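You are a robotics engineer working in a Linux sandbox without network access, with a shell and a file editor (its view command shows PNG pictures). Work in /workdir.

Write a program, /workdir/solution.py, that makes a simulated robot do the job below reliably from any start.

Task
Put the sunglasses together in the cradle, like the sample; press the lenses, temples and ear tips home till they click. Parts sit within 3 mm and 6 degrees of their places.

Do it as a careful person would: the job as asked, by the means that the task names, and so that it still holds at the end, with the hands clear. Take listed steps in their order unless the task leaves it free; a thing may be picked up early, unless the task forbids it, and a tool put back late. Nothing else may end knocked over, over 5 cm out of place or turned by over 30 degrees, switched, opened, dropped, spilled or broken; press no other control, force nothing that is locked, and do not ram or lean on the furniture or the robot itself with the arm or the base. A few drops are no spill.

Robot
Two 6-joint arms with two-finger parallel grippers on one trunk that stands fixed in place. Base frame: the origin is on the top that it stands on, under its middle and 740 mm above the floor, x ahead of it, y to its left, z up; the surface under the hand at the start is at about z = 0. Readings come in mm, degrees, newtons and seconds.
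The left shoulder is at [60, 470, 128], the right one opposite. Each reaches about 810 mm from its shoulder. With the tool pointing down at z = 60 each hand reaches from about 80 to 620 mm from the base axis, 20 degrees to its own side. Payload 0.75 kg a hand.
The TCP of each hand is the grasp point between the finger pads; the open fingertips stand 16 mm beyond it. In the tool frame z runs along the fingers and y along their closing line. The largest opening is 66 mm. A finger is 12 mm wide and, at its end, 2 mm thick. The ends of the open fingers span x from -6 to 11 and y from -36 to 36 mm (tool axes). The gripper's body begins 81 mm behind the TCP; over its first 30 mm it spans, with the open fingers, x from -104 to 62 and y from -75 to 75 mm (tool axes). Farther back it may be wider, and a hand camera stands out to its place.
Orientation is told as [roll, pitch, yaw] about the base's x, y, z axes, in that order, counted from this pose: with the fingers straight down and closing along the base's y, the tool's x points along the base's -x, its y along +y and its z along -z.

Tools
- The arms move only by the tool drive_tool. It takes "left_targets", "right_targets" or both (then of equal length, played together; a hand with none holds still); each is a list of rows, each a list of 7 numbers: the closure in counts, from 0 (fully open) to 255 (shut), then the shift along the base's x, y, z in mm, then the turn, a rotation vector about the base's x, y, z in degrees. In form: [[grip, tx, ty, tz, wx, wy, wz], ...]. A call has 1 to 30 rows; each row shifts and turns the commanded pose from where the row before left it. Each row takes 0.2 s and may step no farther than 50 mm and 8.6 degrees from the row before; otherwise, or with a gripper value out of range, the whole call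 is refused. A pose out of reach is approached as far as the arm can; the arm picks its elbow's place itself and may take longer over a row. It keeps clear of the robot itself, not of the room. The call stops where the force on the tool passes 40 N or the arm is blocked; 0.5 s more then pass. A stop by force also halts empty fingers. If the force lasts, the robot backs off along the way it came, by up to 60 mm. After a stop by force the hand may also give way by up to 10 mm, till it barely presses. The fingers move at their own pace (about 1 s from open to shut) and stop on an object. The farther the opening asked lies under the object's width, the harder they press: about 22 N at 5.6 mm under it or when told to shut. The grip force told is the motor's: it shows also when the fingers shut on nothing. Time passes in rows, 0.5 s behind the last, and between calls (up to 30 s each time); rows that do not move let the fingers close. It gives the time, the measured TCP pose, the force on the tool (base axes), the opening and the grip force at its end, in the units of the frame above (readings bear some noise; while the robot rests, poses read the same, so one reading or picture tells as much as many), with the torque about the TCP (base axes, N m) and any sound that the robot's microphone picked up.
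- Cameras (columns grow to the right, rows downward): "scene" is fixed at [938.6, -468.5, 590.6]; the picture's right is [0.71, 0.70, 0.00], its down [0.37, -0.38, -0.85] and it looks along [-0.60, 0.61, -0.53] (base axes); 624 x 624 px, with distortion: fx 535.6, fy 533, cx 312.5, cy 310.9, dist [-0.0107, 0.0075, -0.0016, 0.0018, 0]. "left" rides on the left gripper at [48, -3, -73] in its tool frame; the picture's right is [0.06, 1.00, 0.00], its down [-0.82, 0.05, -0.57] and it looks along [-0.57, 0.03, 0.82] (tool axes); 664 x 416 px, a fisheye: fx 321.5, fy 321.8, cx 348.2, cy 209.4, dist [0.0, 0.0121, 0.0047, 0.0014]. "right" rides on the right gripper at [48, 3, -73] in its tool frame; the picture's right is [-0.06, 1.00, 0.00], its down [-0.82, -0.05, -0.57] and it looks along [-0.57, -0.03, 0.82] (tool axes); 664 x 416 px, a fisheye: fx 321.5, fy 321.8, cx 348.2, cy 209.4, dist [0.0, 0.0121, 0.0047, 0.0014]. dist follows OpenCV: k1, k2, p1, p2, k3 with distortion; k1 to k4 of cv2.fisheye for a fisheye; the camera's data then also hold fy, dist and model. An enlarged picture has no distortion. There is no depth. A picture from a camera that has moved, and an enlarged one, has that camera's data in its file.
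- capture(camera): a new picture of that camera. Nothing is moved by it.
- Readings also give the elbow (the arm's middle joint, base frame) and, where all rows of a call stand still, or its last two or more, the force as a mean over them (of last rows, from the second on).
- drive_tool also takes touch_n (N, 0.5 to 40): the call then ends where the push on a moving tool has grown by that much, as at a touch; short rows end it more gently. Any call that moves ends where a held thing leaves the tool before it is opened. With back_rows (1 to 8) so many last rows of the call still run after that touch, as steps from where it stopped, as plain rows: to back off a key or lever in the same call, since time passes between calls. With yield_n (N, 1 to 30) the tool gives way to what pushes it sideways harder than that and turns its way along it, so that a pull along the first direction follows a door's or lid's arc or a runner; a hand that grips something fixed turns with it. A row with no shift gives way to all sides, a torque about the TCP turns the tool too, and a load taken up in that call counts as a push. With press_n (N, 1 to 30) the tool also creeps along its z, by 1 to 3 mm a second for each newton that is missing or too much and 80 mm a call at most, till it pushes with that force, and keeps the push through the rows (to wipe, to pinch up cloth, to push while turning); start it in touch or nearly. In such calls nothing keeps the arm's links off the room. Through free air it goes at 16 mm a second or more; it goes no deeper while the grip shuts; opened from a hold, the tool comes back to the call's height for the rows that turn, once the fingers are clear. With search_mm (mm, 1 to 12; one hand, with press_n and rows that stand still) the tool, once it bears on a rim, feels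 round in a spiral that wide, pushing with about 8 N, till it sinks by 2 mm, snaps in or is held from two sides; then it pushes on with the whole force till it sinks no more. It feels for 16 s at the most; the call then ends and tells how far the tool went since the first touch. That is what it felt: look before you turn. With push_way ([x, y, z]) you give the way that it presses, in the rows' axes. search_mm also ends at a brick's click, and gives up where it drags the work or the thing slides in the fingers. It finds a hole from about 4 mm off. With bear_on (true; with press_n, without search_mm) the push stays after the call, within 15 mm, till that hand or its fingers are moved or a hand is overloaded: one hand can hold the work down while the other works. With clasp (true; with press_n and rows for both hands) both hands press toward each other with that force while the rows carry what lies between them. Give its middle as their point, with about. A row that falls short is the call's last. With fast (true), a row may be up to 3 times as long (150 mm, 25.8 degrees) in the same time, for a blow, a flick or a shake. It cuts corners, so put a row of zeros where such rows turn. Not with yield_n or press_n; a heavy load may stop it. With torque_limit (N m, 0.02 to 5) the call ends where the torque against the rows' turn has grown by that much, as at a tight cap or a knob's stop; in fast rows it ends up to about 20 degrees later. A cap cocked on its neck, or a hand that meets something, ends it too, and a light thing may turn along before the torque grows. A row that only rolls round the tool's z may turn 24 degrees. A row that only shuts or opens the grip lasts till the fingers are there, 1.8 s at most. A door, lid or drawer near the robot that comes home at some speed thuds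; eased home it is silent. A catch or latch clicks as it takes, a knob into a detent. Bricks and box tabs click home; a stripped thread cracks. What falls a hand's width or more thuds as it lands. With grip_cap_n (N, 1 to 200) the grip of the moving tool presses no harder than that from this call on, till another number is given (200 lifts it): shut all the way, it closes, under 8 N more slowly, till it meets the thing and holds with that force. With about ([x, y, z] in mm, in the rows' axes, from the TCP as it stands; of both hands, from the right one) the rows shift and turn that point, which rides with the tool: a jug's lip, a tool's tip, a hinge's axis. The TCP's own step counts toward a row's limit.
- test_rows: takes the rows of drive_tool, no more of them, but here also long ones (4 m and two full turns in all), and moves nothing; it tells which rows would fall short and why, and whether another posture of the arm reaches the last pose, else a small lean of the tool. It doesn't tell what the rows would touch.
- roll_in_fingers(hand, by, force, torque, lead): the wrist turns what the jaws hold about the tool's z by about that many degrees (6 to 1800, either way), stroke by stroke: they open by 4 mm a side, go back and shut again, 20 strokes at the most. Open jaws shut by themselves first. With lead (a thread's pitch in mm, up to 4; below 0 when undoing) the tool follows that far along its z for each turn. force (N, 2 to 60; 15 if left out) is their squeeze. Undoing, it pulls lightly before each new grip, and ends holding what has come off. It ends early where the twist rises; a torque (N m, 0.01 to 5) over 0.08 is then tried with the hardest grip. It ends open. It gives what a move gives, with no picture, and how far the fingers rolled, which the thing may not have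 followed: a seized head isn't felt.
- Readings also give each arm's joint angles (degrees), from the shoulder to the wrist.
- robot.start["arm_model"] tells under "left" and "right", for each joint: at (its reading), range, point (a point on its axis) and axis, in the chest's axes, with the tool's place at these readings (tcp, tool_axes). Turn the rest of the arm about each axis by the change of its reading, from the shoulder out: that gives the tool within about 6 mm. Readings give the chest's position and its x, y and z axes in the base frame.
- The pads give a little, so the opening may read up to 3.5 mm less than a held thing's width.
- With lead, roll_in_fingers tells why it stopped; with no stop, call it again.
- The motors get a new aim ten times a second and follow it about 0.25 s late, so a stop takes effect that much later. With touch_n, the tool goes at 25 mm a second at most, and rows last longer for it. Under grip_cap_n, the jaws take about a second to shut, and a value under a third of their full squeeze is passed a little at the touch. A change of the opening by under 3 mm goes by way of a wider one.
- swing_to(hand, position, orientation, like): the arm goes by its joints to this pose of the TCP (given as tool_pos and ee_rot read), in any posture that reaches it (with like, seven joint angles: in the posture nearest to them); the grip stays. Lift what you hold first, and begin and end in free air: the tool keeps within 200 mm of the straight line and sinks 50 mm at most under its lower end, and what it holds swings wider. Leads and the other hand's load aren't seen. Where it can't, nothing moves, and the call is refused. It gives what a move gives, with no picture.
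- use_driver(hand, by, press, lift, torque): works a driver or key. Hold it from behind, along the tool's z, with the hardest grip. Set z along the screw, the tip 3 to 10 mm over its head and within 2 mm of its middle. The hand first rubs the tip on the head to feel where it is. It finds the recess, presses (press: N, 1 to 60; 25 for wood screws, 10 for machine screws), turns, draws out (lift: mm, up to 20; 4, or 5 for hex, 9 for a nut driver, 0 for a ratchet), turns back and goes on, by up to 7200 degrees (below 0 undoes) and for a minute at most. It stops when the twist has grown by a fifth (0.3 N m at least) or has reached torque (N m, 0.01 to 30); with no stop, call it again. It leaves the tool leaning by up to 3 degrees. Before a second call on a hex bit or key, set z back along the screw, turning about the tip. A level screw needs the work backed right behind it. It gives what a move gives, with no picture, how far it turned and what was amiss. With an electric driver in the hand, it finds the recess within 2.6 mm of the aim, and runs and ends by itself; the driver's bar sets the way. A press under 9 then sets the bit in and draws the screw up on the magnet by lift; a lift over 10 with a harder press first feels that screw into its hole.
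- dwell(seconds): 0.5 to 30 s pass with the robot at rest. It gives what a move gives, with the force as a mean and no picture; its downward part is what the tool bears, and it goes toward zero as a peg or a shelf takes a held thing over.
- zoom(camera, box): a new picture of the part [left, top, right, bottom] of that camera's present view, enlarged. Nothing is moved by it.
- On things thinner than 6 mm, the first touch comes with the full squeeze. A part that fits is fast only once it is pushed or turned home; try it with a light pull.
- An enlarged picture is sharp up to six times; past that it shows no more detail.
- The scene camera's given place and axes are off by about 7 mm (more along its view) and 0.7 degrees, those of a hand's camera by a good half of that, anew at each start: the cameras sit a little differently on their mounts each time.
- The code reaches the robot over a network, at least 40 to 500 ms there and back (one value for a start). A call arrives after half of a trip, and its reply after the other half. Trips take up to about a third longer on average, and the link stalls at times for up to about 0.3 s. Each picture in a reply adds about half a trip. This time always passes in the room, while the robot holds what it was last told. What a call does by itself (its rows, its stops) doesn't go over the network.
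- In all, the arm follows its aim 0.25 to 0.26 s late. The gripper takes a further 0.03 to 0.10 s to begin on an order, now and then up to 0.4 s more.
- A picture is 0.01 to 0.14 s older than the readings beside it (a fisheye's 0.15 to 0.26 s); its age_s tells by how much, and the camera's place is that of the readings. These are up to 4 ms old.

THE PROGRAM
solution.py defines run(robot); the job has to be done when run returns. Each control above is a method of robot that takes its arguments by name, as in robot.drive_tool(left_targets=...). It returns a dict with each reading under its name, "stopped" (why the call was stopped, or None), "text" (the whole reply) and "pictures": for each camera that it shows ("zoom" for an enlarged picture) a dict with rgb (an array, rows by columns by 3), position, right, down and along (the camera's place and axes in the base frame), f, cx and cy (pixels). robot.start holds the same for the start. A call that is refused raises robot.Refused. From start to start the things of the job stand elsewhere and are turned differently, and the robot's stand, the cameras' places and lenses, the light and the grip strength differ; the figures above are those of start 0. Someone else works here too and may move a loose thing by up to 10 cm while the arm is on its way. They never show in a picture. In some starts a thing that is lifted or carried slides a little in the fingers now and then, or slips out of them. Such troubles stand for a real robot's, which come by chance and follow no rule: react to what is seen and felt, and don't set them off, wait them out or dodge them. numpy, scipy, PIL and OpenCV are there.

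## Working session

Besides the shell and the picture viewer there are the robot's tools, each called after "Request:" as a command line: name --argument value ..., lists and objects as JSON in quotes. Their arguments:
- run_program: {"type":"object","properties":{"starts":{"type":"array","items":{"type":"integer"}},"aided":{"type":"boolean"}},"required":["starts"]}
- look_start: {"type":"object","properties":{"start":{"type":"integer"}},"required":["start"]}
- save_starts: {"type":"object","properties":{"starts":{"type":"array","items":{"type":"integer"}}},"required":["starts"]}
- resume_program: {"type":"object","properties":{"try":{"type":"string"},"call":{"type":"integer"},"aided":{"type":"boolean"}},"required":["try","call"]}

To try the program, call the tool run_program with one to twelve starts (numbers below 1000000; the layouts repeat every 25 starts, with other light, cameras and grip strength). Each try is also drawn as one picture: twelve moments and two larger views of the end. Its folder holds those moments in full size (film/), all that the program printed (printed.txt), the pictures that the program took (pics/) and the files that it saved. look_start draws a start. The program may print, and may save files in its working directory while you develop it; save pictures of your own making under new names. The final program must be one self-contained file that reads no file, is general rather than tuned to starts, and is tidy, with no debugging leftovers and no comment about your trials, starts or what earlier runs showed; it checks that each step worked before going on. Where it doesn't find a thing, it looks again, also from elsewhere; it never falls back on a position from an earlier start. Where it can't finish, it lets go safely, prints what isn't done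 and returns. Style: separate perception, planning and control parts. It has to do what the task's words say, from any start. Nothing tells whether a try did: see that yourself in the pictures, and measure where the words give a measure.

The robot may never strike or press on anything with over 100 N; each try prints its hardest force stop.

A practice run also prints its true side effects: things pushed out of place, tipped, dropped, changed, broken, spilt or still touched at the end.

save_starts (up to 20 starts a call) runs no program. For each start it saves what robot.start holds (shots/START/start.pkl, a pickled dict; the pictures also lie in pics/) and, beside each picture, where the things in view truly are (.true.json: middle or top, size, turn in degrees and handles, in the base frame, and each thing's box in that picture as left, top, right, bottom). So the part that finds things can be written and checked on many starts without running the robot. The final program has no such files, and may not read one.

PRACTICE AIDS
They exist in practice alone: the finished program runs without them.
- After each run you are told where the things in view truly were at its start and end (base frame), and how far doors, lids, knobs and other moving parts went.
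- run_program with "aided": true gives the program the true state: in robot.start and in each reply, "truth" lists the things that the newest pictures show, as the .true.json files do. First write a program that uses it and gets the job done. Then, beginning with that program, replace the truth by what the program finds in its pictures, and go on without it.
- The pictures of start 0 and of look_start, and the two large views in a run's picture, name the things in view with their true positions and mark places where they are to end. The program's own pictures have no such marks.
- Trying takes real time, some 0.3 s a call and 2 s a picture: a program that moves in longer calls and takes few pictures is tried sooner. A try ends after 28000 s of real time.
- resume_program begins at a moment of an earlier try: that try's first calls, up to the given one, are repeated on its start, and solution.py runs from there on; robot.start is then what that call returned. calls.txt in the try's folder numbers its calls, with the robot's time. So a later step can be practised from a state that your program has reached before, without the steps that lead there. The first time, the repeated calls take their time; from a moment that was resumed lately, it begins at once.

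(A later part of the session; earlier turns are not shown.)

```bash
cd /workdir && cat src/g_eyes.py src/h_plan.py
```

```text
class Eyes:
    """Takes pictures of things and corrects the world by them."""

    def __init__(self, robot, world):
        self.robot, self.world = robot, world
        self.views = {name: Picture(data) for name, data in robot.start["pictures"].items()}

    def enlarge(self, camera, points, margin):
        """A picture that reaches a margin beyond those points that are in view."""
        view, local = self.views[camera], carry(inverse(self.world.camera(camera).pose), points)
        local = local[(local[:, 2] > 0.62 * np.linalg.norm(local, axis=1)) & view.holds(view.project(local))]
        local = local if len(local) else np.array([30 * Z])
        flat = local[:, :2] / local[:, 2:]
        middle = (flat.min(0) + flat.max(0)) / 2
        half = max(np.ptp(flat, axis=0).max() / 2 + margin / local[:, 2].mean(), view.size[0] / view.focal[0] / 12)
        corners = np.sort(view.project(np.c_[oblong(*middle, half, half), np.ones(4)]), axis=0)
        frame = corners[1:3].clip(0, view.size).ravel().tolist()
        # A picture is older than its readings, so the arm has to rest first.
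        self.world.note(self.robot.dwell(seconds=0.5))
        return Picture(self.robot.zoom(camera=camera, box=frame)["pictures"]["zoom"])

    def corners(self, names):
        return np.vstack([carry(self.world.pose(name), SHAPES[name].coloured) for name in names])

    def unsureness(self, camera, name):
        """The standard deviation, in mm, of a thing's place before a camera."""
        doubt = self.world.belief.doubt(self.world.camera(camera).inverse() @ self.world.estimate(name))
        return np.sqrt(np.linalg.eigvalsh(doubt[:3, :3])[-1])

    def look(self, camera, name, points=None, margin=10.0):
        """Take a picture of a thing, or of some points on it, and fit it."""
        points = self.corners([name]) if points is None else points
        return self.fit(camera, self.enlarge(camera, points, margin + 2.5 * self.unsureness(camera, name)), name)

    def look_at_fingers(self, side):
        """Learn from a hand's fingers how its camera is mounted. Tells whether they were seen clearly."""
        tips, before = FINGERTIP + np.outer((-0.5, 0.5), Y) * self.world.openings[side], self.world.snapshot()
        picture = self.enlarge(side, carry(self.world.tool(side), tips), 24)
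        picture.rgb = np.maximum(picture.rgb, 0.4 * np.percentile(picture.rgb, 75))  # blots out the fingers' inner edges
        clear = self.fit(side, picture, side).support > 0.85
        if not clear:
            self.world.restore(before)
        return clear

    def fit(self, camera, picture, name):
        """Fit a thing to a picture and, if it is found, learn from that."""
        world, placed = self.world, self._placed(camera, name)
        shape, where = placed[0]
        middle = shape.centres.mean(0)
        ray = middle - inverse(where)[:3, 3]
        world.belief.assume("misfit", pose(), spread(0, 0))
        across = 0.08 + norm(ray) * (0.0008 if camera in SIDES else 0.00015)
        world.belief.loosen("misfit", spread((across, across, 0.004 * norm(ray)), (0.3, 0.3, 0.1)), pose(facing(ray), middle))
        estimate = world.camera(camera).inverse() @ world.estimate(name) @ world.belief["misfit"]
        fit, before = Fit(picture, placed, world.belief.doubt(estimate)), world.snapshot()
        if fit.in_view:
            world.belief.learn(estimate, fit.twist, fit.information)
            fit.polish(self._placed(camera, name)[1:])
            world.restore(before)
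        if fit.found:
            world.belief.learn(estimate, fit.twist, fit.information)
        return fit

    def track(self, camera, name, points=None, margin=10.0):
        """Look at a thing that may have shifted a little, by itself or with what it is on.
        False if it should be in view and is not."""
        world, before = self.world, self.world.snapshot()
        fit, base = self.look(camera, name, points, margin), world.parents[name]
        if fit.support > 0.7 or not fit.in_view:
            return True
        results = [(max(fit.support + 0.15, 0.68), fit.found, world.snapshot())]
        plays = [(name, PARTS[name].play)] if name in PARTS else []
        for loose in (plays, plays + [(world.root(name), spread((4, 4, 0), (0, 0, 2)))]):
            world.restore(before)
            for thing, doubt in loose:
                world.belief.loosen(thing, doubt)
            results.append((self.fit(camera, fit.picture, name).support - 0.02 * len(loose), True, world.snapshot()))
        _, found, best = max(results, key=lambda result: result[0])
        world.restore(best)
        # A tall part seen end on shows little of itself; the part that it stands on vouches for it.
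        if not found and base in PARTS and PARTS[name].tall:
            return self.fit(camera, fit.picture, base).found and self.fit(camera, fit.picture, name).support > 0.35
        return found

    def look_at_load(self, side, landmarks):
        """Look at how a part lies in a hand and tell whether it is seen. The hand's camera sees a tall part's distance
        badly, so the scene camera looks at that too, and at some things near it."""
        world, name = self.world, self.world.load(side)
        views = {side: self.enlarge(side, self.corners([name]), 14)}
        if PARTS[name].tall:
            views["scene"] = self.enlarge("scene", self.corners([name, *landmarks]), 20)
            for landmark in landmarks:
                self.fit("scene", views["scene"], landmark)
        before, held, down = world.snapshot(), shifted(world.belief.poses[name], -FINGERTIP), -world.tool(side)[2, :3] * (1, 0, 1)

        def trial(give, swing=0, sink=0):
            """Fit the part as if it had swung and sunk between the fingers, give or take some mm."""
            world.restore(before)
            world.belief.poses[name] = pose(turn(Y * swing * DEG), FINGERTIP + sink * down) @ held
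            pinch = inverse(world.belief.poses[name]) @ pose(None, FINGERTIP)
            if sink and SHAPES[name].distances(pinch[None, :3, 3]) > 5:
                return -1, [], before
            world.belief.loosen(name, give * spread((1, 0.3, 1), (1, 2.5, 1)), pinch)
            world.belief.loosen(name, give / 3 * PARTS[name].play * (0, 0, 0, 0, 0, 1))
            fits = [self.fit(camera, picture, name) for camera, picture in views.items()]
            return sum(fit.evidence for fit in fits) * (0.8 if swing or sink else 1), [fit for fit in fits if fit.found], world.snapshot()

        best = unmoved = trial(3)
        if not any(fit.support > 0.75 and fit.picture is views[side] for fit in unmoved[1]):
            slides = itertools.product(range(-84, 85, 14), range(0, 41, 8))
            best = max([unmoved] + [trial(3, *slide) for slide in slides], key=lambda result: result[0])
        if best is unmoved and best[1]:
            closer = trial(min(max(fit.travel() for fit in best[1]), 3))
            best = closer if closer[0] > 0.8 * best[0] else best
        seen = any(fit.support > 0.62 for fit in best[1])
        world.restore(best[2] if seen else before)
        return seen

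    def _placed(self, camera, name):
        eye, bodies = inverse(self.world.camera(camera).pose), self.world.bodies()
        bodies.pop((camera, "hand"), None)
        return [(shape, eye @ frame) for shape, frame in [bodies.pop(name), *bodies.values()]]

    def search(self, camera, names, least_score):
        """Look for things anywhere in a camera's view. Tells which were found."""
        world, missing, view = self.world, list(names), None
        world.note(self.robot.dwell(seconds=0.5))
        picture = Picture(self.robot.capture(camera=camera)["pictures"][camera])
        for name in names:
            view = view or self._table_view(camera, picture, missing)
            guesses = [guess for guess in self._guesses(view, name) if self._possible(camera, name, guess[1])]
            for _ in range(2):
                if name in missing and guesses and guesses[0][0] > least_score:
                    near = [norm(difference(frame, guesses[0][1])[:2]) < 110 for _, frame in guesses]
                    if self._confirm(camera, name, list(itertools.compress(guesses, near))):
                        missing, view = [other for other in missing if other != name], None
                    guesses = list(itertools.compress(guesses, np.logical_not(near)))
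        return [name for name in names if name not in missing]

    def _table_view(self, camera, picture, missing):
        """The view from above, without the camera's own fingers and the things that are known."""
        world, eye = self.world, self.world.camera(camera).pose
        sought = [member for name in missing for member in world.family(name)]
        known = [(SHAPES[name], inverse(eye) @ world.pose(name)) for name in world.parents if name not in sought]
        own = [(fingers(world.openings[camera]), inverse(eye) @ world.tool(camera))] if camera in SIDES else []
        return TableView(picture, eye, picture.cover(own, 6), picture.cover(known, 2))

    def _guesses(self, view, name):
        """Scores and poses of a thing, with all that is on it, the best first."""
        world, before, guesses = self.world, self.world.snapshot(), []
        for rest in resting_poses(name):
            rest = shifted(rest, 5 * Z * (name in PARTS))
            world.lay(name, rest)
            marks = [(kind, carry(world.pose(member), points)) for member in world.family(name)
                     for kind, points in MARKS.get(member, ()) if kind != CLEAR or member not in world.parents.values()]
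            guesses += [(score, place @ rest) for score, place in view.candidates(marks)]
        world.restore(before)
        return sorted(guesses, key=lambda guess: -guess[0])

    def _possible(self, camera, name, frame):
        """Whether a pose can be looked at closely, and is not that of the sample, whose parts look like the others."""
        world, middle = self.world, carry(frame, SHAPES[name].centres.mean(0))
        on_sample = name != "sample" and "sample" in world.parents and norm(middle[:2] - world.pose("sample")[:2, 3]) < 55
        return not on_sample and unit(carry(inverse(world.camera(camera).pose), middle))[2] > 0.62

    def _confirm(self, camera, name, guesses):
        """Try scored poses of a thing on a closer picture, and keep the one that fits best."""
        world, before, results = self.world, self.world.snapshot(), []
        world.lay(name, guesses[0][1])
        members = [member for member in world.family(name) if member in MARKS]
        picture = self.enlarge(camera, self.corners(members), 15)
        for score, frame in guesses:
            if score > 0.7 * guesses[0][0]:
                world.restore(before)
                world.lay(name, frame)
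                estimate = world.camera(camera).inverse() @ world.estimate(name) @ pose(frame[:3, :3].T)
                world.belief.learn(estimate, np.zeros(6), np.diag(spread((7, 7, 20), (20, 20, 6)) ** -2))
                fits = [self.fit(camera, picture, member) for member in members]
                support = np.average([fit.support for fit in fits], weights=[len(fit.outline.points) + 1 for fit in fits])
                results.append((support, score, world.snapshot()))
        support, _, best = max(results, key=lambda result: result[0] + result[1] / 2)
        sure = support > 0.65 or name == "sample"
        world.restore(best if sure else before)
        return sure


# ======================================================================================
# Planning: free room, routes and grips.
# ======================================================================================

ROUTE_MARGIN = 16.0
TRANSFER_COST, FAILURE_COST = 1.3, 2.0


class Room:
    """The free room of one arm, among the things as they stand now."""

    def __init__(self, world, side, without=None, other_arm=True):
        self.world, self.side, self.linkage = world, side, world.linkages[side]
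        self.load = world.load(side)
        left_out = [member for name in (self.load, without) if name for member in world.family(name)]
        names = [name for name in world.parents if name not in left_out]
        balls = [MAST_BALLS] + [np.pad(carry(world.pose(name), SHAPES[name].cloud), ((0, 0), (0, 1))) for name in names]
        self.rear = min([-150.0] + [world.pose(name)[0, 3] - 130 for name in world.parents])
        if other_arm:
            balls.append(arm_balls(world, OTHER_SIDE[side], world.joints[OTHER_SIDE[side]]))
        self.balls = np.vstack(balls)

    def allows(self, q):
        """Whether the joints keep off their limits and the arm off its singular postures."""
        if q is None:
            return False
        low, high = self.linkage.limits.T
        inside = (q > low + 5 * DEG).all() and (q < high - 5 * DEG).all()
        return inside and q[2] > 30 * DEG and abs(q[3]) < 125 * DEG and q[4] > 20 * DEG

    def gaps(self, q, opening):
        """How far the fingers, and the rest of the arm, keep from everything."""
        tool, joints = self.world.tool(self.side, q), self.linkage.frames(q)[:, :3, 3]
        own = np.c_[np.vstack([joints[0] - np.outer((128, 83, 33), Z), np.linspace(joints[1], joints[2], 7)[:5]]),
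                    (98, 84, 66, 56, 48, 42, 36, 30)]
        balls = np.vstack([own, self.balls])
        local = carry(inverse(tool), balls[:, :3])
        square = (local ** 2).sum(1)
        gaps = []
        for shape, near in ((fingers(round(opening)), square < 140 ** 2), (HAND_BODY, (square < 260 ** 2) & (local[:, 2] < -25))):
            near |= balls[:, 3] > 0
            corners = carry(tool, shape.points).min(0)
            gaps.append(min((shape.distances(local[near]) - balls[near, 3]).min(), corners[2], corners[0] - self.rear))
        high = self.balls[self.balls[:, 2] > 45]
        forearm, offsets = unit(joints[3] - joints[2]), high[:, :3] - joints[2]
        offsets -= np.outer((offsets @ forearm).clip(0, FOREARM), forearm)
        return gaps[0], min(gaps[1], (np.linalg.norm(offsets, axis=1) - high[:, 3]).min() - 42, joints[2, 0] - self.rear)

    def gap(self, q):
        """The least gap of the arm and its load."""
        gap = min(self.gaps(q, self.world.openings[self.side]))
        if self.load:
            frame = self.world.tool(self.side, q) @ self.world.belief.poses[self.load]
            corners, local = SHAPES[self.load].points, carry(inverse(frame), self.balls[:, :3])
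            outside = np.linalg.norm(local - local.clip(corners.min(0), corners.max(0)), axis=1)
            gap = min(gap, (outside - self.balls[:, 3]).min(), carry(frame, corners)[:, 2].min() - 10)
        return gap

    def route(self, start, goal):
        """Joint angles to pass through on a free way, or None."""
        margins = [min(self.gap(q) - 2, ROUTE_MARGIN) for q in (start, goal)]

        def free(first, last):
            shares = np.linspace(0, 1, int(sweep(first, last) / 18) + 2)
            for share in shares[np.argsort(np.arange(len(shares)) * 0.618 % 1)]:
                q = first + share * (last - first)
                margin = min(ROUTE_MARGIN + 8, margins[0] + sweep(start, q) / 12, margins[1] + sweep(q, goal) / 12)
                if self.gap(q) < margin:
                    return False
            return True

        for rise in (0, 3, 6, 10, 15, 21, 28, 36):
            up = np.array([0, -rise * DEG, 0, 0, 0, 0])
            for way in ([start, (start + goal) / 2 + up, goal], [start, start + up, goal + up, goal]):
                if all(free(*leg) for leg in itertools.pairwise(way)):
                    return way
        return self._explore(start, goal, free)

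    def _explore(self, start, goal, free):
        """Grow a tree of free legs from each end till they meet."""
        chance, trees = np.random.default_rng(0), ([[start]], [[goal]])
        for _ in range(400):
            q = start + (goal - start) * chance.uniform(0, 1, 6) + chance.normal((0, -12, 0, 0, 0, 0), 18) * DEG
            if self.allows(q) and self.gap(q) > ROUTE_MARGIN:
                nearest = [min(tree, key=lambda way: sweep(way[-1], q)) for tree in trees]
                joined = [free(way[-1], q) for way in nearest]
                if all(joined):
                    return nearest[0] + [q] + nearest[1][::-1]
                for tree, way in itertools.compress(zip(trees, nearest), joined):
                    tree.append(way + [q])
        return None


def sweep(first, last):
    """About how far the hand's corners travel between two postures."""
    return norm((last - first) * (550, 550, 420, 170, 230, 110))


def arm_balls(world, side, q):
    """Balls that enclose an arm."""
    joints = world.linkages[side].frames(q)[:, :3, 3]
    links = np.vstack([np.linspace(joints[1], joints[2], 8), np.linspace(joints[2], joints[3], 8)])
    hand = np.array([(0, 0, -160, 50), (-65, 0, -110, 55), (45, 0, -85, 30)]
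                    + [(0, way * y, z, radius) for way in (-1, 1) for y, z, radius in ((40, -95, 50), (42, -45, 38), (30, -5, 30))])
    return np.vstack([np.c_[links, np.full(16, 48)], np.c_[carry(world.tool(side, q), hand[:, :3]), hand[:, 3]]])


@dataclass
class Transfer:
    """How one arm takes a part from one place to another. The cost includes the transfers that are to follow."""
    name: str
    side: str
    grip: Grip
    origin: Place
    goal: Place
    cost: float


def strain(q, tool):
    """How badly a posture suits fine work: stretched, near the straight wrist, or leaning across the arm."""
    across = tool[:3, 2] @ (-np.sin(q[0]), np.cos(q[0]), 0)
    return (28 * DEG / (q[2] - 11 * DEG)) ** 3 + (22 * DEG / q[4]) ** 3 + 2 * across ** 2 + 0.2 * (q[5] / np.pi) ** 4


class Planner:
    """Plans how a part gets to its seat, if need be by way of places where it is put down and gripped anew.
    It shuns the tool poses at which something has failed."""

    def __init__(self, world, name, failed=()):
        self.world, self.name, self.part, self.failed = world, name, PARTS[name], failed
        self.rooms = {side: Room(world, side, name, other_arm=False) for side in SIDES}
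        self.origin = origin = Place(world.parents[name], world.belief.poses[name], self.part.seat.depth)
        self.holds, self.present_grip = list(itertools.product(SIDES, self.part.grips)), None
        if origin.parent in SIDES:
            self.present_grip = Grip(self.part.shape, inverse(origin.pose), world.openings[origin.parent] + 1)
            self.holds.append((origin.parent, self.present_grip))
        self.hold_costs = np.array([TRANSFER_COST + grip.cost for _, grip in self.holds])

    def next_transfer(self):
        """The first transfer of the best way to the seat, or None."""
        direct = self.search([], [self.part.seat])
        if direct and direct.cost < 3 * TRANSFER_COST:
            return direct
        return self.search(self.stopovers(), [self.part.seat])

    def put_down(self):
        """The transfer of a held part to some free place, or None."""
        return self.search([], self.stopovers())

    def search(self, stopovers, goals):
        """Find the cheapest way by reach alone, add what its room costs, and go on so till the cheapest way is a known one."""
        places, known = [self.origin, *stopovers, *goals], set()
        costs = np.array([self.strains(place) for place in places])
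        while True:
            total, way = cheapest_way(costs, self.hold_costs, len(goals))
            if total == np.inf:
                return None
            unknown = {(place, hold) for first, hold, last in way for place in (first, last)} - known
            if not unknown:
                return Transfer(self.name, *self.holds[way[0][1]], self.origin, places[way[0][2]], total)
            place, hold = min(unknown, key=lambda pair: 0 < pair[0] <= len(stopovers))
            costs[place, hold] += self.tightness(places[place], *self.holds[hold])
            known.add((place, hold))

    def strains(self, place):
        """For each hold, its strain at a place; infinite where it does not reach."""
        if place.parent in SIDES:
            return np.array([0 if grip is self.present_grip else np.inf for _, grip in self.holds])
        frame, result = self.world.locate(place), np.full(len(self.holds), np.inf)
        for number, (side, grip) in enumerate(self.holds):
            tool = frame @ grip.tool
            if carry(tool, HAND_BODY.points)[:, 2].min() > 5 and self.rooms[side].allows(q := self.rooms[side].linkage.solve(tool)):
                result[number] = strain(q, tool)
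        return 0.3 * result if place is self.origin or place.depth == 0 else result + (place is not self.part.seat)

    def tightness(self, place, side, grip):
        """A cost for how narrowly the hand gets to a place and away; infinite if it does not."""
        if place.parent in SIDES:
            return 0.0
        if grip is not self.present_grip and not grip.clean:
            return np.inf
        room, tool = self.rooms[side], self.world.locate(place) @ grip.tool
        stations = [(shifted(tool, 1.5 * Z), 5), (shifted(tool, Z * (place.depth + 30)), 0)]
        stations += [(backed(tool, share * grip.retreat), 14) for share in (0.5, 1)]
        q, cost, failures = None, 0.0, sum(norm(difference(tool, other) / spread(20, 20)) < 1 for other in self.failed)
        for tool, slack in stations:
            q = self.world.solve(side, tool, q)
            if not room.allows(q):
                return np.inf
            finger_gap, hand_gap = np.array(room.gaps(q, grip.width + slack)) + 2 * (grip is self.present_grip)
            if finger_gap < -0.5 or hand_gap < 5:
                return np.inf
            cost = max(cost, (8 / hand_gap) ** 2 + 1 / (finger_gap + 1.5))
        return cost + FAILURE_COST * failures

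    def stopovers(self):
        stores = [self.part.store] if self.part.store and self.origin.parent != self.part.store.parent else []
        return stores + list(itertools.islice(self.table_places(), 30))

    def table_places(self):
        """Free places for the part between the things, where there must be table."""
        world, chance, rests = self.world, np.random.default_rng(0), resting_poses(self.name)
        others = [(SHAPES[name], world.pose(name)) for name in world.parents if name != self.name]
        posts = np.array([(0, 0)] + [linkage.shoulder[:2] for linkage in world.linkages.values()])
        standing = np.vstack([carry(frame, shape.points) for shape, frame in others])
        table = ConvexHull(np.vstack([posts, standing[standing[:, 2] < 5, :2]])).equations
        for number in range(3000):
            place = flat_pose(*chance.uniform((60, -260, 0, -np.pi), (450, 260, 0, np.pi))) @ rests[number % len(rests)]
            points = carry(place, self.part.shape.cloud[::5])
            if ((points[:, :2] @ table[:, :2].T + table[:, 2]).max() < -5
                    and (np.linalg.norm(points[:, None, :2] - posts, axis=2) > (80, 140, 140)).all()
                    and all(shape.distances(carry(inverse(frame), points)).min() > 15 for shape, frame in others)):
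                yield Place(None, place, 0.0)


def cheapest_way(costs, hold_costs, goal_count):
    """From the cost of each hold at each place, the least total from the first place to one of the last ones,
    and its steps as (place, hold, place)."""
    totals, ways = np.r_[0, np.full(len(costs) - 1, np.inf)], [[]] * len(costs)
    for _ in range(4):
        taking = totals[:, None] + costs
        origins, arriving = taking.argmin(0), taking.min(0) + hold_costs + costs
        ways = [ways[origins[hold]] + [(origins[hold], hold, place)] if arriving[place, hold] < totals[place] else ways[place]
                for place, hold in enumerate(arriving.argmin(1))]
        totals = np.minimum(totals, arriving.min(1))
    return min(zip(totals[::-1][:goal_count], ways[::-1]), default=(np.inf, []))


def easiest_order(world, names):
    """The order in which parts are least in each other's way."""
    def cost(order):
        before, total = world.snapshot(), 0.0
        for name in order:
            transfer = Planner(world, name).search([], [PARTS[name].seat])
            total += transfer.cost if transfer else 8 * TRANSFER_COST
            world.put(name, PARTS[name].seat.parent, PARTS[name].seat.pose, spread(1, 1))
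        world.restore(before)
        return total

    return min(itertools.permutations(names), key=cost)


def viewpoint(world, side, target, height):
    """A posture from which a hand's camera looks down on a point of the table, or None."""
    room, shoulder = Room(world, side, other_arm=False), world.linkages[side].shoulder[:2]
    way = np.asarray(target)[:2] - shoulder
    for drop, short in itertools.product((0, 25, 50, 80), (40, 90, 0, 150)):
        radius = np.clip(norm(way) - short, 200, 470 - short)
        lean = np.arctan2(norm(way) - radius + 48, height - drop + 73) - 17 * DEG
        rotation = turn(Z * np.arctan2(way[1], way[0])) @ turn(-Y * lean) @ TOOL_DOWN
        q = world.solve(side, pose(rotation, np.r_[shoulder + radius * unit(way), height - drop]))
        if room.allows(q) and room.gap(q) > 30:
            return q
    return None
```

```bash
cd /workdir && cat src/d_edges.py src/d_search.py; cat dev/h.py dev/build.sh
```

```text
# ======================================================================================
# Perception: fitting a shape's outline to a picture.
# ======================================================================================

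class Picture:
    """A camera picture with its lens model."""

    def __init__(self, data):
        self.rgb = np.ascontiguousarray(data["rgb"], np.float32)
        self.focal = np.array([data["f"], data.get("fy", data["f"])], float)
        self.centre = np.array([data["cx"], data["cy"]], float)
        self.model = data.get("model", "pinhole")
        self.dist = np.array(data.get("dist", np.zeros(5)), float)
        self.told_pose = pose(Rotation.from_matrix(np.c_[data["right"], data["down"], data["along"]]).as_matrix(),
                              data["position"])
        self.size = np.array(self.rgb.shape[1::-1])

    def project(self, points):
        """Pixels of points in the camera's frame."""
        flat = points[..., :2] / np.maximum(points[..., 2:], 1e-3)
        square = (flat ** 2).sum(-1, keepdims=True)
        k = self.dist
        if self.model == "fisheye":
            radius = np.sqrt(square) + 1e-9
            angle = np.arctan(radius)
            flat = flat * angle / radius * np.polyval([k[3], k[2], k[1], k[0], 1], angle ** 2)
        elif self.model == "radial":
            skew = np.array([k[3], k[2]])
            flat = flat * (np.polyval([k[4], k[1], k[0], 1], square) + 2 * (flat @ skew)[..., None]) + square * skew
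        return flat * self.focal + self.centre

    def holds(self, pixels, margin=0):
        return ((pixels >= margin) & (pixels <= self.size - 1 - margin)).all(-1)

    def cover(self, placed, margin):
        """A mask of the coloured solids of (shape, pose in the camera) pairs, some pixels wider than they are."""
        mask = np.zeros(self.size[::-1], np.float32)
        for corners, colour in (solid for shape, where in placed for solid in moved(where, shape.solids)):
            if colour not in (PLAIN, STROKE) and corners[:, 2].min() > 0:
                pixels = self.project(np.linspace(corners[:, None], corners, 6).reshape(-1, 3)).clip(-1e4, 1e4)
                cv2.fillConvexPoly(mask, cv2.convexHull(pixels.astype(np.int32)), 1)
        return cv2.dilate(mask, np.ones((2 * margin + 1,) * 2))

    def colours(self, pixels):
        return cv2.remap(self.rgb, pixels.astype(np.float32), None, cv2.INTER_LINEAR, borderMode=cv2.BORDER_REPLICATE)


def strength_of(colour, rgb):
    """A level that is higher on a colour than round it, in any light."""
    red, green, blue = np.moveaxis(np.log(rgb + 12), -1, 0)
    redness = red + 0.6 * blue - 1.6 * green
    return np.select([colour == RED, colour == GOLD, colour == GREEN], [redness, -redness, -redness - 0.3 * red],
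                     -np.maximum(red, np.maximum(green, blue)))


class Outline:
    """Points on the outline of one of the (shape, pose in the camera) pairs, where a picture should show it."""

    def __init__(self, picture, placed, spacing=5.0):
        shape, where = placed[0]
        ends = carry(where, shape.points)[shape.edge_ends]
        sides = shape.edge_sides @ where[:3, :3].T
        facing = -np.einsum("esc,ec->es", sides, unit(ends.mean(1)))
        lengths = np.linalg.norm(unit(ends[:, 1]) - unit(ends[:, 0]), axis=1) * picture.focal[0]
        breadths = (facing * shape.side_areas).max(1) * picture.focal[0] ** 2 / (ends[:, 0] ** 2).sum(1) / (lengths + 1e-9)
        # At a grazing angle a glossy face mirrors the room and pales; of a narrow one, the wrong edge would be taken.
        glossy = np.isin(shape.colours[shape.edge_owners], (RED, GOLD))
        pale = glossy & (facing.max(1) < 0.42)
        contour = ((facing > 0.15 * glossy[:, None]).sum(1) == 1) & (~pale | (breadths > 14))
        lengths *= contour & (shape.colours[shape.edge_owners] != PLAIN)
        marks = np.arange(spacing / 2, lengths.sum() - 1e-6, spacing)
        edge = np.searchsorted(np.cumsum(lengths), marks)
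        share = ((np.cumsum(lengths)[edge] - marks) / lengths[edge])[:, None]
        points = ends[edge, 0] * (1 - share) + ends[edge, 1] * share
        inside = (points[:, 2] > 10) & picture.holds(picture.project(points), 6)
        edge, share, points = edge[inside], share[inside], points[inside]

        along = unit(ends[edge, 1] - ends[edge, 0])
        outward = unit(np.cross(along, points))
        flip = np.sign((outward * sides[edge].sum(1)).sum(1))[:, None]
        owner, depth = shape.edge_owners[edge], np.linalg.norm(points, axis=1)
        rays = unit(unit(points) + np.array([-2, 0.5, 4])[:, None, None] * outward * flip / picture.focal[0])
        nearest, colour = self._first_hits(placed, rays.reshape(-1, 3), np.tile(owner, 3))
        nearest, colour = nearest.reshape(3, -1), colour.reshape(3, -1)
        alike = (colour == shape.colours[owner]) | ((colour == HOLLOW) & (shape.colours[owner] == RED))
        free = nearest > depth * (1 - 15 / max(picture.focal[0], 1200)) - 0.5
        keep = (free[0] | alike[0]) & free[1:].all(0) & ~alike[1:].any(0)
        self.points = carry(inverse(where), points[keep])
        self.tangents = (along * flip)[keep] @ where[:3, :3]
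        self.colours = shape.colours[owner[keep]]
        self.faint = np.isin(self.colours, (STEEL, GOLD)) | pale[edge[keep]]
        self.ends, self.share = shape.edge_ends[edge[keep]], share[keep]  # DEV

    @staticmethod
    def _first_hits(placed, rays, owners):
        nearest, colours = np.full(len(rays), np.inf), np.full(len(rays), PLAIN)
        for number, (shape, where) in enumerate(placed):
            ray, solid, depth = shape.hits(inverse(where)[:3, 3], rays @ where[:3, :3])
            depth = np.where((solid == owners[ray]) & (number == 0), np.nan, depth)
            np.fmin.at(nearest, ray, depth)
            first = depth == nearest[ray]
            colours[ray[first]] = shape.colours[solid[first]]
        return nearest, colours

    def seen(self, picture, where):
        """The points' pixels, their outward normals, and how far each of the six motions moves them along these."""
        points = carry(where, self.points)
        pixels = picture.project(points)
        slopes = (picture.project(points + 0.01 * where[:3, :3].T[:, None]) - pixels) / 0.01
        normals = unit(np.einsum("anp,na->np", slopes, self.tangents)[:, ::-1] * (1, -1))
        shifts = np.einsum("anp,np->na", slopes, normals)
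        return pixels, normals, np.c_[shifts, np.cross(self.points, shifts)]


def find_edges(picture, spots, normals, colours, reach):
    """How far along each normal the picture shows an edge of that colour, and whether it shows one."""
    span = int(np.ceil(reach.max())) + 6
    steps = np.arange(-span, span + 1)
    track = spots[:, None] + steps[None, :, None] * normals[:, None]
    aside = (normals[:, ::-1] * [1, -1])[:, None]
    rgb = sum(picture.colours(track + aside * step) for step in (-1.3, 0, 1.3)) / 3
    kind = colours[:, None]
    level = strength_of(kind, rgb)
    step_height = cv2.filter2D(level, -1, np.array([[0.2, 0.4, 0.4, 0, -0.4, -0.4, -0.2]]))
    stroke_depth = np.minimum(level - np.roll(level, 4, 1), level - np.roll(level, -4, 1))
    strength = np.where(kind == STROKE, 1.5 * stroke_depth, np.where(kind == STEEL, np.abs(step_height), step_height))
    peak = (strength >= np.roll(strength, 1, 1)) & (strength >= np.roll(strength, -1, 1))
    near = steps / (reach[:, None] + 1)
    score = np.tanh(strength / 0.45) * (1 - 0.5 * near ** 2) * (np.abs(near) <= 1) * peak
    best, rows = score.argmax(1).clip(5, 2 * span - 5), np.arange(len(spots))
    found = (score[rows, best] > 0) & (strength[rows, best] > 0.16)

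    window = rgb[rows[:, None], best[:, None] + np.arange(-5, 6)]
    contrast = window[:, 1:3].mean(1) - window[:, 8:10].mean(1)
    slope = np.maximum(np.einsum("nsc,nc->ns", window[:, 1:-2] - window[:, 2:-1], contrast), 0)
    slope = np.maximum(slope - 0.25 * slope.max(1, keepdims=True), 0)
    fine = slope @ np.arange(-3.5, 4) / (slope.sum(1) + 1e-9)
    grey = window.mean(2)
    dip = np.maximum(np.minimum(grey[:, :1], grey[:, -1:]) - grey, 0) ** 2
    fine = np.where(colours == STROKE, dip @ np.arange(-5, 6) / (dip.sum(1) + 1e-9), fine)
    return steps[best] + fine, found


def likely_shifts(picture, spots, normals, colours, reach, count=3):
    """The shifts of a whole outline, up to reach pixels, that best lay it on edges of its colours."""
    scale = max(1.0, reach / 40)
    span = int(reach / scale) + 1
    score = np.zeros((2 * span + 1,) * 2, np.float32)
    for colour in set(colours) - {STEEL}:
        rgb = cv2.erode(picture.rgb, np.ones((int(scale) | 1,) * 2)) if colour == STROKE else picture.rgb
        small = cv2.resize(rgb, None, fx=1 / scale, fy=1 / scale, interpolation=cv2.INTER_AREA)
        level = cv2.GaussianBlur(strength_of(np.array(colour), small), (0, 0), 0.9)
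        level = np.pad(level, span + 1, mode="edge")
        down, right = np.gradient(level)
        bends = np.gradient(down)[0], *np.gradient(right)
        for (x, y), (nx, ny) in zip(((spots[colours == colour] + 0.5) / scale).astype(int) + 1, normals[colours == colour]):
            window = np.s_[y:y + 2 * span + 1, x:x + 2 * span + 1]
            if colour == STROKE:
                fall = -4 * (ny * ny * bends[0][window] + 2 * nx * ny * bends[1][window] + nx * nx * bends[2][window])
            else:
                fall = -nx * right[window] - ny * down[window] - np.abs(ny * right[window] - nx * down[window])
            score += np.clip(fall / 0.12, 0, 1)
    steps = np.stack(np.meshgrid(*[np.arange(-span, span + 1)] * 2), -1)
    score *= 1 - 0.2 * (steps ** 2).sum(-1) / span ** 2
    peaks = (score == cv2.dilate(score, np.ones((7, 7)))) & (score >= 0.6 * score.max())
    return steps[peaks][np.argsort(-score[peaks])[:count]] * scale


class Fit:
    """A shape's pose in the camera as a picture shows it, found from a guess and that guess's covariance."""

    EDGE_NOISE, SWELLING, LEAST_SUPPORT = 1.5, 0.15, 0.5

    def __init__(self, picture, placed, covariance):
        self.picture, self.covariance = picture, covariance
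        (self.shape, self.guess), self.others = placed[0], placed[1:]
        self.twist, self.information, self.support = np.zeros(6), np.zeros((6, 6)), 0.0
        self.outline = outline = Outline(picture, placed)
        self.in_view = len(outline.points) >= 12
        if not self.in_view:
            return
        pixels, normals, slopes = outline.seen(picture, self.guess)
        centre = outline.points.mean(0)
        spot = picture.project(carry(self.guess, centre))
        drift = np.array([picture.project(carry(nudged(self.guess, step), centre)) - spot for step in 1e-4 * np.eye(6)]).T / 1e-4
        scatter = drift @ covariance @ drift.T
        reach = min(3 * np.sqrt(np.linalg.eigvalsh(scatter)[-1]), 280)
        gain = covariance @ drift.T @ np.linalg.inv(scatter + np.eye(2) * (2 + reach / 60) ** 2)
        doubt = covariance - gain @ drift @ covariance
        root = np.linalg.cholesky(doubt)
        _, sizes, ways = np.linalg.svd(slopes @ root / np.sqrt(len(slopes)), full_matrices=False)
        warps = np.outer((0, 1.7, -1.7) if sizes[0] > 1.5 else 0, root @ ways[0])
        for warp, shift in itertools.product(warps, likely_shifts(picture, pixels, normals, outline.colours, reach + 4)):
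            twist, information, support = self._settle(outline, gain @ shift + warp, doubt)
            if support >= self.support + 0.05 * warp.any():
                self.twist, self.information, self.support = twist, information, support
            if support > 0.85:
                break

    @property
    def found(self):
        return self.in_view and self.support >= self.LEAST_SUPPORT

    @property
    def evidence(self):
        """Grows with the length of outline that is seen, and shrinks with the length that is missed."""
        return len(self.outline.points) * max(self.support - 0.4, 0)

    def polish(self, others):
        """Fit again, with the outline of the pose found among the other things' new poses."""
        self.outline = Outline(self.picture, [(self.shape, nudged(self.guess, self.twist))] + others)
        self.in_view = len(self.outline.points) >= 12
        if self.in_view:
            doubt = np.linalg.inv(np.linalg.inv(self.covariance) + self.information / 50)
            self.twist, self.information, self.support = self._settle(self.outline, self.twist, doubt)

    def travel(self):
        """How far, in mm, the outline was seen to lie from the guess."""
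        slopes = self.outline.seen(self.picture, self.guess)[2]
        return np.abs(slopes @ self.twist / np.linalg.norm(slopes[:, :3], axis=1)).max()

    def _settle(self, outline, twist, doubt):
        prior = np.linalg.inv(self.covariance)
        pixels, normals, slopes = outline.seen(self.picture, nudged(self.guess, twist))
        reach = np.minimum(2.5 * np.sqrt(((slopes @ doubt) * slopes).sum(1)), 50) + 4
        while True:
            offsets, found = find_edges(self.picture, pixels, normals, outline.colours, reach)
            edges = pixels + normals * offsets[:, None]
            for strictness in (1.2, 2, 2.5):
                misses = ((edges - pixels) * normals).sum(1)
                weights = found / (1 + (strictness * misses / reach) ** 2) ** 2 / (self.EDGE_NOISE * reach / 3) ** 2
                # Blur and rounded edges make the whole outline seem a little fatter or thinner, which tells nothing.
                scales = np.linalg.norm(slopes[:, :3], axis=1)
                swelling = weights * scales / (weights @ scales ** 2 + self.SWELLING ** -2)
                gains = (slopes - np.outer(scales, swelling @ slopes)).T * weights
                information = gains @ slopes
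                twist = twist + np.linalg.solve(information + prior, gains @ misses - prior @ twist)
                pixels, normals, slopes = outline.seen(self.picture, nudged(self.guess, twist))
            if reach.max() <= 3:
                misses = ((edges - pixels) * normals).sum(1)
                misses -= scales * np.clip(swelling @ misses, -self.SWELLING, self.SWELLING)
                agree = found & (np.abs(misses) < 0.8 + 0.15 * scales)
                expected = self.picture.holds(pixels, 3) & (agree | ~outline.faint)
                return twist, information, agree.sum() / max(expected.sum(), 0.6 * len(agree))
            reach = np.maximum(reach * 0.65, 3)


class TableView:
    """A wide picture laid out as seen from above, in which to look for things by their marks."""

    CORNER, CELL, ROWS, COLUMNS, BORDER = np.array([-330, -600]), 3.0, 320, 400, 36

    def __init__(self, picture, eye, hidden, known):
        self.picture, self.eye, self.layers = picture, eye, {}
        rgb = cv2.GaussianBlur(picture.rgb, (0, 0), 0.7)
        level, redness = np.log(rgb[..., 1] + 12), strength_of(np.array(RED), rgb)
        ground = cv2.morphologyEx(level, cv2.MORPH_CLOSE, np.ones((int(60 * picture.focal[0] / eye[2, 3]) | 1,) * 2))
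        dim = np.clip((ground - level - 0.4) / 0.4, 0, 1)
        reddish = np.clip((redness - np.median(redness) - 0.1) / 0.2, 0, 1) * (ground - level > 0.15)
        clear = (1 - np.maximum(dim, reddish)) * (level > np.percentile(level, 70) - 1)
        maps = np.dstack([reddish * (1 - known), dim * (1 - reddish) * (1 - known), np.maximum(clear, known)])
        self.maps = cv2.dilate(maps * (1 - hidden[..., None]), np.ones((3, 3)))

    def layer(self, level):
        """The maps for points at one height, made tolerant by a few mm."""
        if level not in self.layers:
            cells = np.dstack(np.broadcast_arrays(*np.indices((self.ROWS, self.COLUMNS)), level))
            points = cells * self.CELL + np.r_[self.CORNER, 0]
            pixels = self.picture.project(carry(inverse(self.eye), points)).astype(np.float32)
            maps = cv2.remap(self.maps, pixels, None, cv2.INTER_LINEAR)
            for share in (0.9, 0.7):
                maps = np.maximum(maps, share * cv2.dilate(maps, cv2.getStructuringElement(cv2.MORPH_CROSS, (3, 3))))
            self.layers[level] = [np.pad(maps[..., kind], self.BORDER) for kind in (REDDISH, DARK, CLEAR)]
        return self.layers[level]

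    def candidates(self, marks, count=6):
        """Scores and poses on the table at which these marks match, the best first."""
        yaws, peaks = np.arange(0, 360, 6) * DEG, []
        for yaw in yaws:
            score = 1.0
            for kind, points in marks:
                cells = np.round(points @ turn(Z * yaw).T / self.CELL + (self.BORDER, self.BORDER, 0)).astype(int)
                score = score * sum(self.layer(z)[kind][x:x + self.ROWS, y:y + self.COLUMNS] for x, y, z in cells) / len(cells)
            for _ in range(3):
                spot = np.unravel_index(score.argmax(), score.shape)
                peaks.append((score[spot] ** (2 / len(marks)), flat_pose(*(self.CORNER + np.array(spot) * self.CELL), 0, yaw)))
                cv2.circle(score, (int(spot[1]), int(spot[0])), 12, 0, -1)
        best = []
        for score, place in sorted(peaks, key=lambda peak: -peak[0]):
            if len(best) < count and all(norm(difference(place, other) / spread(25, 25)) > 1 for _, other in best):
                best.append((score, place))
        return best


# ---- dev harness
import pickle,os,time,traceback
np.set_printoptions(suppress=True,precision=2,linewidth=200)
_print=print; LOGF=[]; SAID=[]
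def print(*a):
    s=' '.join(map(str,a))
    if not LOGF: LOGF.append(open('log.txt','w'))
    LOGF[0].write(s+'\n'); LOGF[0].flush()
    if not s.startswith((' ','CHECKPOINT','TRANSFER')) and SAID.count(s)<1 and (len(SAID)<8 or s.startswith(('END','Trace','Stop','Not'))): _print(s[:200] if 'Traceback' not in s else s[-700:]); SAID.append(s)
class Proxy:
    def __init__(s,robot,n=0): s.r=robot; s.n=n; s.log=[]; s.start=robot.start; s.Refused=robot.Refused; s.pics=[]
    def __getattr__(s,k):
        f=getattr(s.r,k)
        def call(**a):
            try: r=f(**a)
            except s.Refused as e: print('REFUSED',k,e); raise
            s.n+=1; s.last=r
            s.log.append((s.n,k,a,{x:v for x,v in r.items() if x not in('pictures','text')}))
            for p in r.get('pictures',{}).values(): s.pics.append((s.n,a.get('camera'),{x:v for x,v in p.items() if x!='rgb'}))
            ex=[l for l in r['text'].split('\n') if l and not l.startswith(('t:','left_','right_','chest','left joints','right joints'))]
            if (ex or r.get('stopped')) and (k not in('zoom','capture') or 'heard' in r['text']): print(f'  [{s.n}] EXTRA',ex,r.get('stopped'))
            return r
        return call
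def state_of(w): return dict(poses=dict(w.belief.poses),slots=dict(w.belief.slots),cov=w.belief.covariance.copy(),parents=dict(w.parents),joints=dict(w.joints),openings=dict(w.openings),clicks=w.clicks,pops=w.pops)
def set_state(w,s):
    w.belief.poses,w.belief.slots,w.belief.covariance,w.parents,w.joints,w.openings=dict(s['poses']),dict(s['slots']),s['cov'].copy(),dict(s['parents']),dict(s['joints']),dict(s['openings'])
STUDIES=[]; NUDGES=[]
_fit=Eyes.fit; _confirm=Eyes._confirm; _search=Eyes.search; _step=Job.step; _nudge=Arm.nudge
def fit_(s,camera,picture,name):
    n=picture.n; quiet=getattr(s,'quiet',None) is not None; s.last[camera]=n,picture
    if picture.fresh: STUDIES.append(dict(n=n,camera=camera,names=[name],state=state_of(s.world),prior=picture.state)); picture.fresh=False
    f=_fit(s,camera,picture,name)
    if f.found or not quiet: draw(picture.im,picture,f.outline,nudged(f.guess,f.twist))
    if not quiet or len(s.quiet)<12: cv2.imwrite(f'ov_{n:04d}.jpg',picture.im)
    if quiet: s.quiet.append(f'{f.support:.2f}')
    else: print(f'  [{n}] {camera[0]} sees {name} {f.support:.2f}{"" if f.found else "!"} n{len(f.outline.points)} {fmt(f.twist)}',f'tr {f.travel():.2f}' if f.in_view else '')
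    return f
def confirm_(s,camera,name,guesses):
    s.quiet=[]; r=_confirm(s,camera,name,guesses); F=s.world.pose(name) if r else guesses[0][1]
    print(f'  [{s.robot.n}] {camera[0]} confirm {name} {r} score {guesses[0][0]:.2f}',' '.join(s.quiet),F[:3,3].round(),round(yaw_of(F)/DEG),round(tilt_of(F)/DEG)); s.quiet=None; return r
_load=Eyes.look_at_load
def load_(s,side,marks):
    n=s.world.load(side); P=s.world.belief.poses[n]; s.quiet=[]; s.last={}; r=_load(s,side,marks); D=s.world.belief.poses[n]@inverse(P); k=len(s.last); m=len(marks)*(k>1)
    print(f'  [{s.robot.n}] {side[0]} load {n} {r}','/'.join(s.quiet[:m]),'|',*s.quiet[m:m+k],'|',*s.quiet[-k:],len(s.quiet),fmt(np.r_[carry(D,FINGERTIP)-FINGERTIP,turn_vector(D)]),s.world.openings[side],f'sd {s.unsureness(side,n):.1f}'); s.quiet=None
    for c,(n_,pic) in s.last.items():
        pl=s._placed(c,n); cv2.imwrite(f'ov_{n_:04d}.jpg',draw(bgr(pic),pic,Outline(pic,pl),pl[0][1]))
    return r
_enlarge=Eyes.enlarge
def enlarge_(s,camera,points,margin):
    p=_enlarge(s,camera,points,margin); p.n=s.robot.n; p.im=bgr(p); p.state=state_of(s.world); p.fresh=True; return p
Eyes.enlarge=enlarge_; Eyes.last={}
def search_(s,camera,names,least):
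    STUDIES.append(dict(n=s.robot.n+2,camera=camera,names=list(names),state=state_of(s.world),search=True)); return _search(s,camera,names,least)
def save(j,name):
    print('CHECKPOINT',name,j.robot.n,'t',j.robot.log and [l[3]['t'] for l in j.robot.log if 't' in l[3]][-1])
    pickle.dump(dict(n=j.robot.n,start=j.robot.start,world=state_of(j.world),job={k:v for k,v in j.__dict__.items() if k in('mounted','lost','failed')},arms={h:{k:v for k,v in a.__dict__.items() if k not in('robot','world','linkage')} for h,a in j.arms.items()}),open(f'ck_{j.robot.n}.pkl','wb'))
def step_(j): save(j,''); return _step(j)
def nudge_(a,way,point,may_touch=False):
    d=dict(n=a.robot.n+1,side=a.side,way=way,point=point,touch=may_touch,q0=a.joints,aim0=a.aim,sag=a.sag); _nudge(a,way,point,may_touch); NUDGES.append(dict(d,q1=a.joints,aim1=a.aim))
Eyes.fit=fit_; Eyes._confirm=confirm_; Eyes.search=search_; Job.step=step_; Eyes.look_at_load=load_; Arm.nudge=nudge_
CK=None; Job.TRIES=22
def main(j): j.run()
def run(robot):
    t0=time.time()
    if CK:
        d=pickle.load(open(CK,'rb')); r=Proxy(robot,d['n']); r.start=d['start']; j=Job(r); set_state(j.world,d['world']); j.world.clicks=d['world'].get('clicks',0); j.world.pops=d['world'].get('pops',0); j.__dict__.update(d['job']); j.prepare=lambda:None
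        for h,a in j.arms.items(): a.__dict__.update(d['arms'][h])
    else: r=Proxy(robot); j=Job(r)
    j.robot=r
    try: main(j)
    except Exception: print(traceback.format_exc())
    finally:
        print('END mounted',len(j.mounted),'clicks',j.world.clicks,'pops',j.world.pops,'calls',r.n,'real',round(time.time()-t0),'cpu',round(time.process_time()))
        pickle.dump(dict(log=r.log,pics=r.pics,studies=STUDIES,nudges=NUDGES,start=r.start),open('log.pkl','wb'))
def fmt(d): return f'{d[:3].round(2)} {(d[3:]/DEG).round(1)}'
#!/bin/bash
cd /workdir; cat src/*.py dev/aid.py dev/h.py "$@" > solution.py; python3 -c "import ast;ast.parse(open('/workdir/solution.py').read())"
```

```bash
cd /workdir && ls runs | tail -8; d=$(ls -d runs/*023*111* 2>/dev/null | head -1); echo $d; ls $d | head -5; grep -n "TRANSFER" $d/log.txt; cat dev/f1.py dev/f3.py
```

```text
022_start121
022_start123
022_start5
022_start7
023_start109
023_start111
023_start113
023_start121
runs/023_start111
calls.txt
ck_146.pkl
ck_198.pkl
ck_234.pkl
ck_277.pkl
18:TRANSFER frame right 12.8 12 3.3 cradle move
32:TRANSFER frame right 12.7 19 1.63 cradle move
44:TRANSFER left lens right 49.8 12 3.97 frame move
81:TRANSFER right lens right 49.8 12 3.71 frame move
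120:TRANSFER right temple left 5.5 15 2.28 frame move
144:TRANSFER left temple left 10.8 40 5.46 frame move
176:TRANSFER right ear tip left 10 18 2.38 right temple move
199:TRANSFER left ear tip left 10 45 3.27 left temple move
232:TRANSFER left ear tip left 10.1 45 4.11 left temple move
253:TRANSFER left ear tip left 10.1 45 3.53 temple tray move
exec(open('/workdir/dev/lib2.py').read())
run,h,a,b=sys.argv[1],sys.argv[2],int(sys.argv[3]),int(sys.argv[4])
K,M=moves(run,h); L=pickle.load(open(f'/workdir/runs/{run}/log.pkl','rb'))
ex={}
for l in open(f'/workdir/runs/{run}/log.txt'):
    m=re.match(r'\s*\[(\d+)\] EXTRA (.*)',l)
    if m: ex[int(m[1])]=m[2][:40]
p0=None
for n,k,ar,aim,q,r,T in M:
    if a<=n<=b and k!='zoom':
        p=carry(K.tool(q),FINGERTIP); p0=p if p0 is None else p0
        Rz=turn(-Z*q[0])
        tau=(aim-q-Arm.USUAL_SAG)*Arm.STIFFNESS
        print(n,k[:5],'pos',(Rz@(p-p0)).round(1),'aim',(Rz@(carry(K.tool(aim-Arm.USUAL_SAG),FINGERTIP)-p)).round(1),'pull',((aim-q)/DEG).round(2),'F',(Rz@r[h+'_ft_force']).round(1),'w',round(r[h+'_gripper_width'],1),round(r[h+'_finger_force']),ex.get(n,''))
print('q',(q/DEG).round())
exec(open('/workdir/dev/lib2.py').read())
rows=[]
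for d in sorted(glob.glob('/workdir/runs/02[23]_*')):
    for h in SIDES:
        K,M=moves(os.path.basename(d),h); bad=False
        for i,(n,k,a,aim,q,r,T) in enumerate(M):
            if aim is None or n>600 or np.abs(aim-q).max()>7*DEG: continue
            if k=='drive_tool' and h+'_targets' in a or k=='dwell' and M[i-1][1]=='drive_tool' and h+'_targets' in M[i-1][2]:
                tau=K.jacobian(q).T@np.r_[r[h+'_ft_force'],np.array(r[h+'_ft_torque'])*1000]
                rows.append(np.r_[q,aim-q,-tau/Arm.STIFFNESS,k=='dwell',n,d.endswith('023_start111') and h=='left'])
R=np.array(rows); np.save('/tmp/R.npy',R); D=R[:,:18]/DEG
for lo,hi in itertools.pairwise([20,30,34,38,42,46,50,56,64,75,90,110,150]):
    m=(D[:,2]>=lo)&(D[:,2]<hi); s=(D[:,6:12]-D[:,12:18])[m]
    if m.sum(): print(lo,m.sum(),'sag',np.median(s,0)[1:5],'sd',(np.percentile(s,84,0)-np.percentile(s,16,0))[1:5]/2,'tau 5/95',np.percentile(D[m,13:15],[5,95],0).T.ravel())
m=(R[:,20]==1)&(R[:,19]>325)&(R[:,19]<348)
print(np.c_[R[m,19],D[m][:,[1,2,4,7,8,13,14]]][::2])
```

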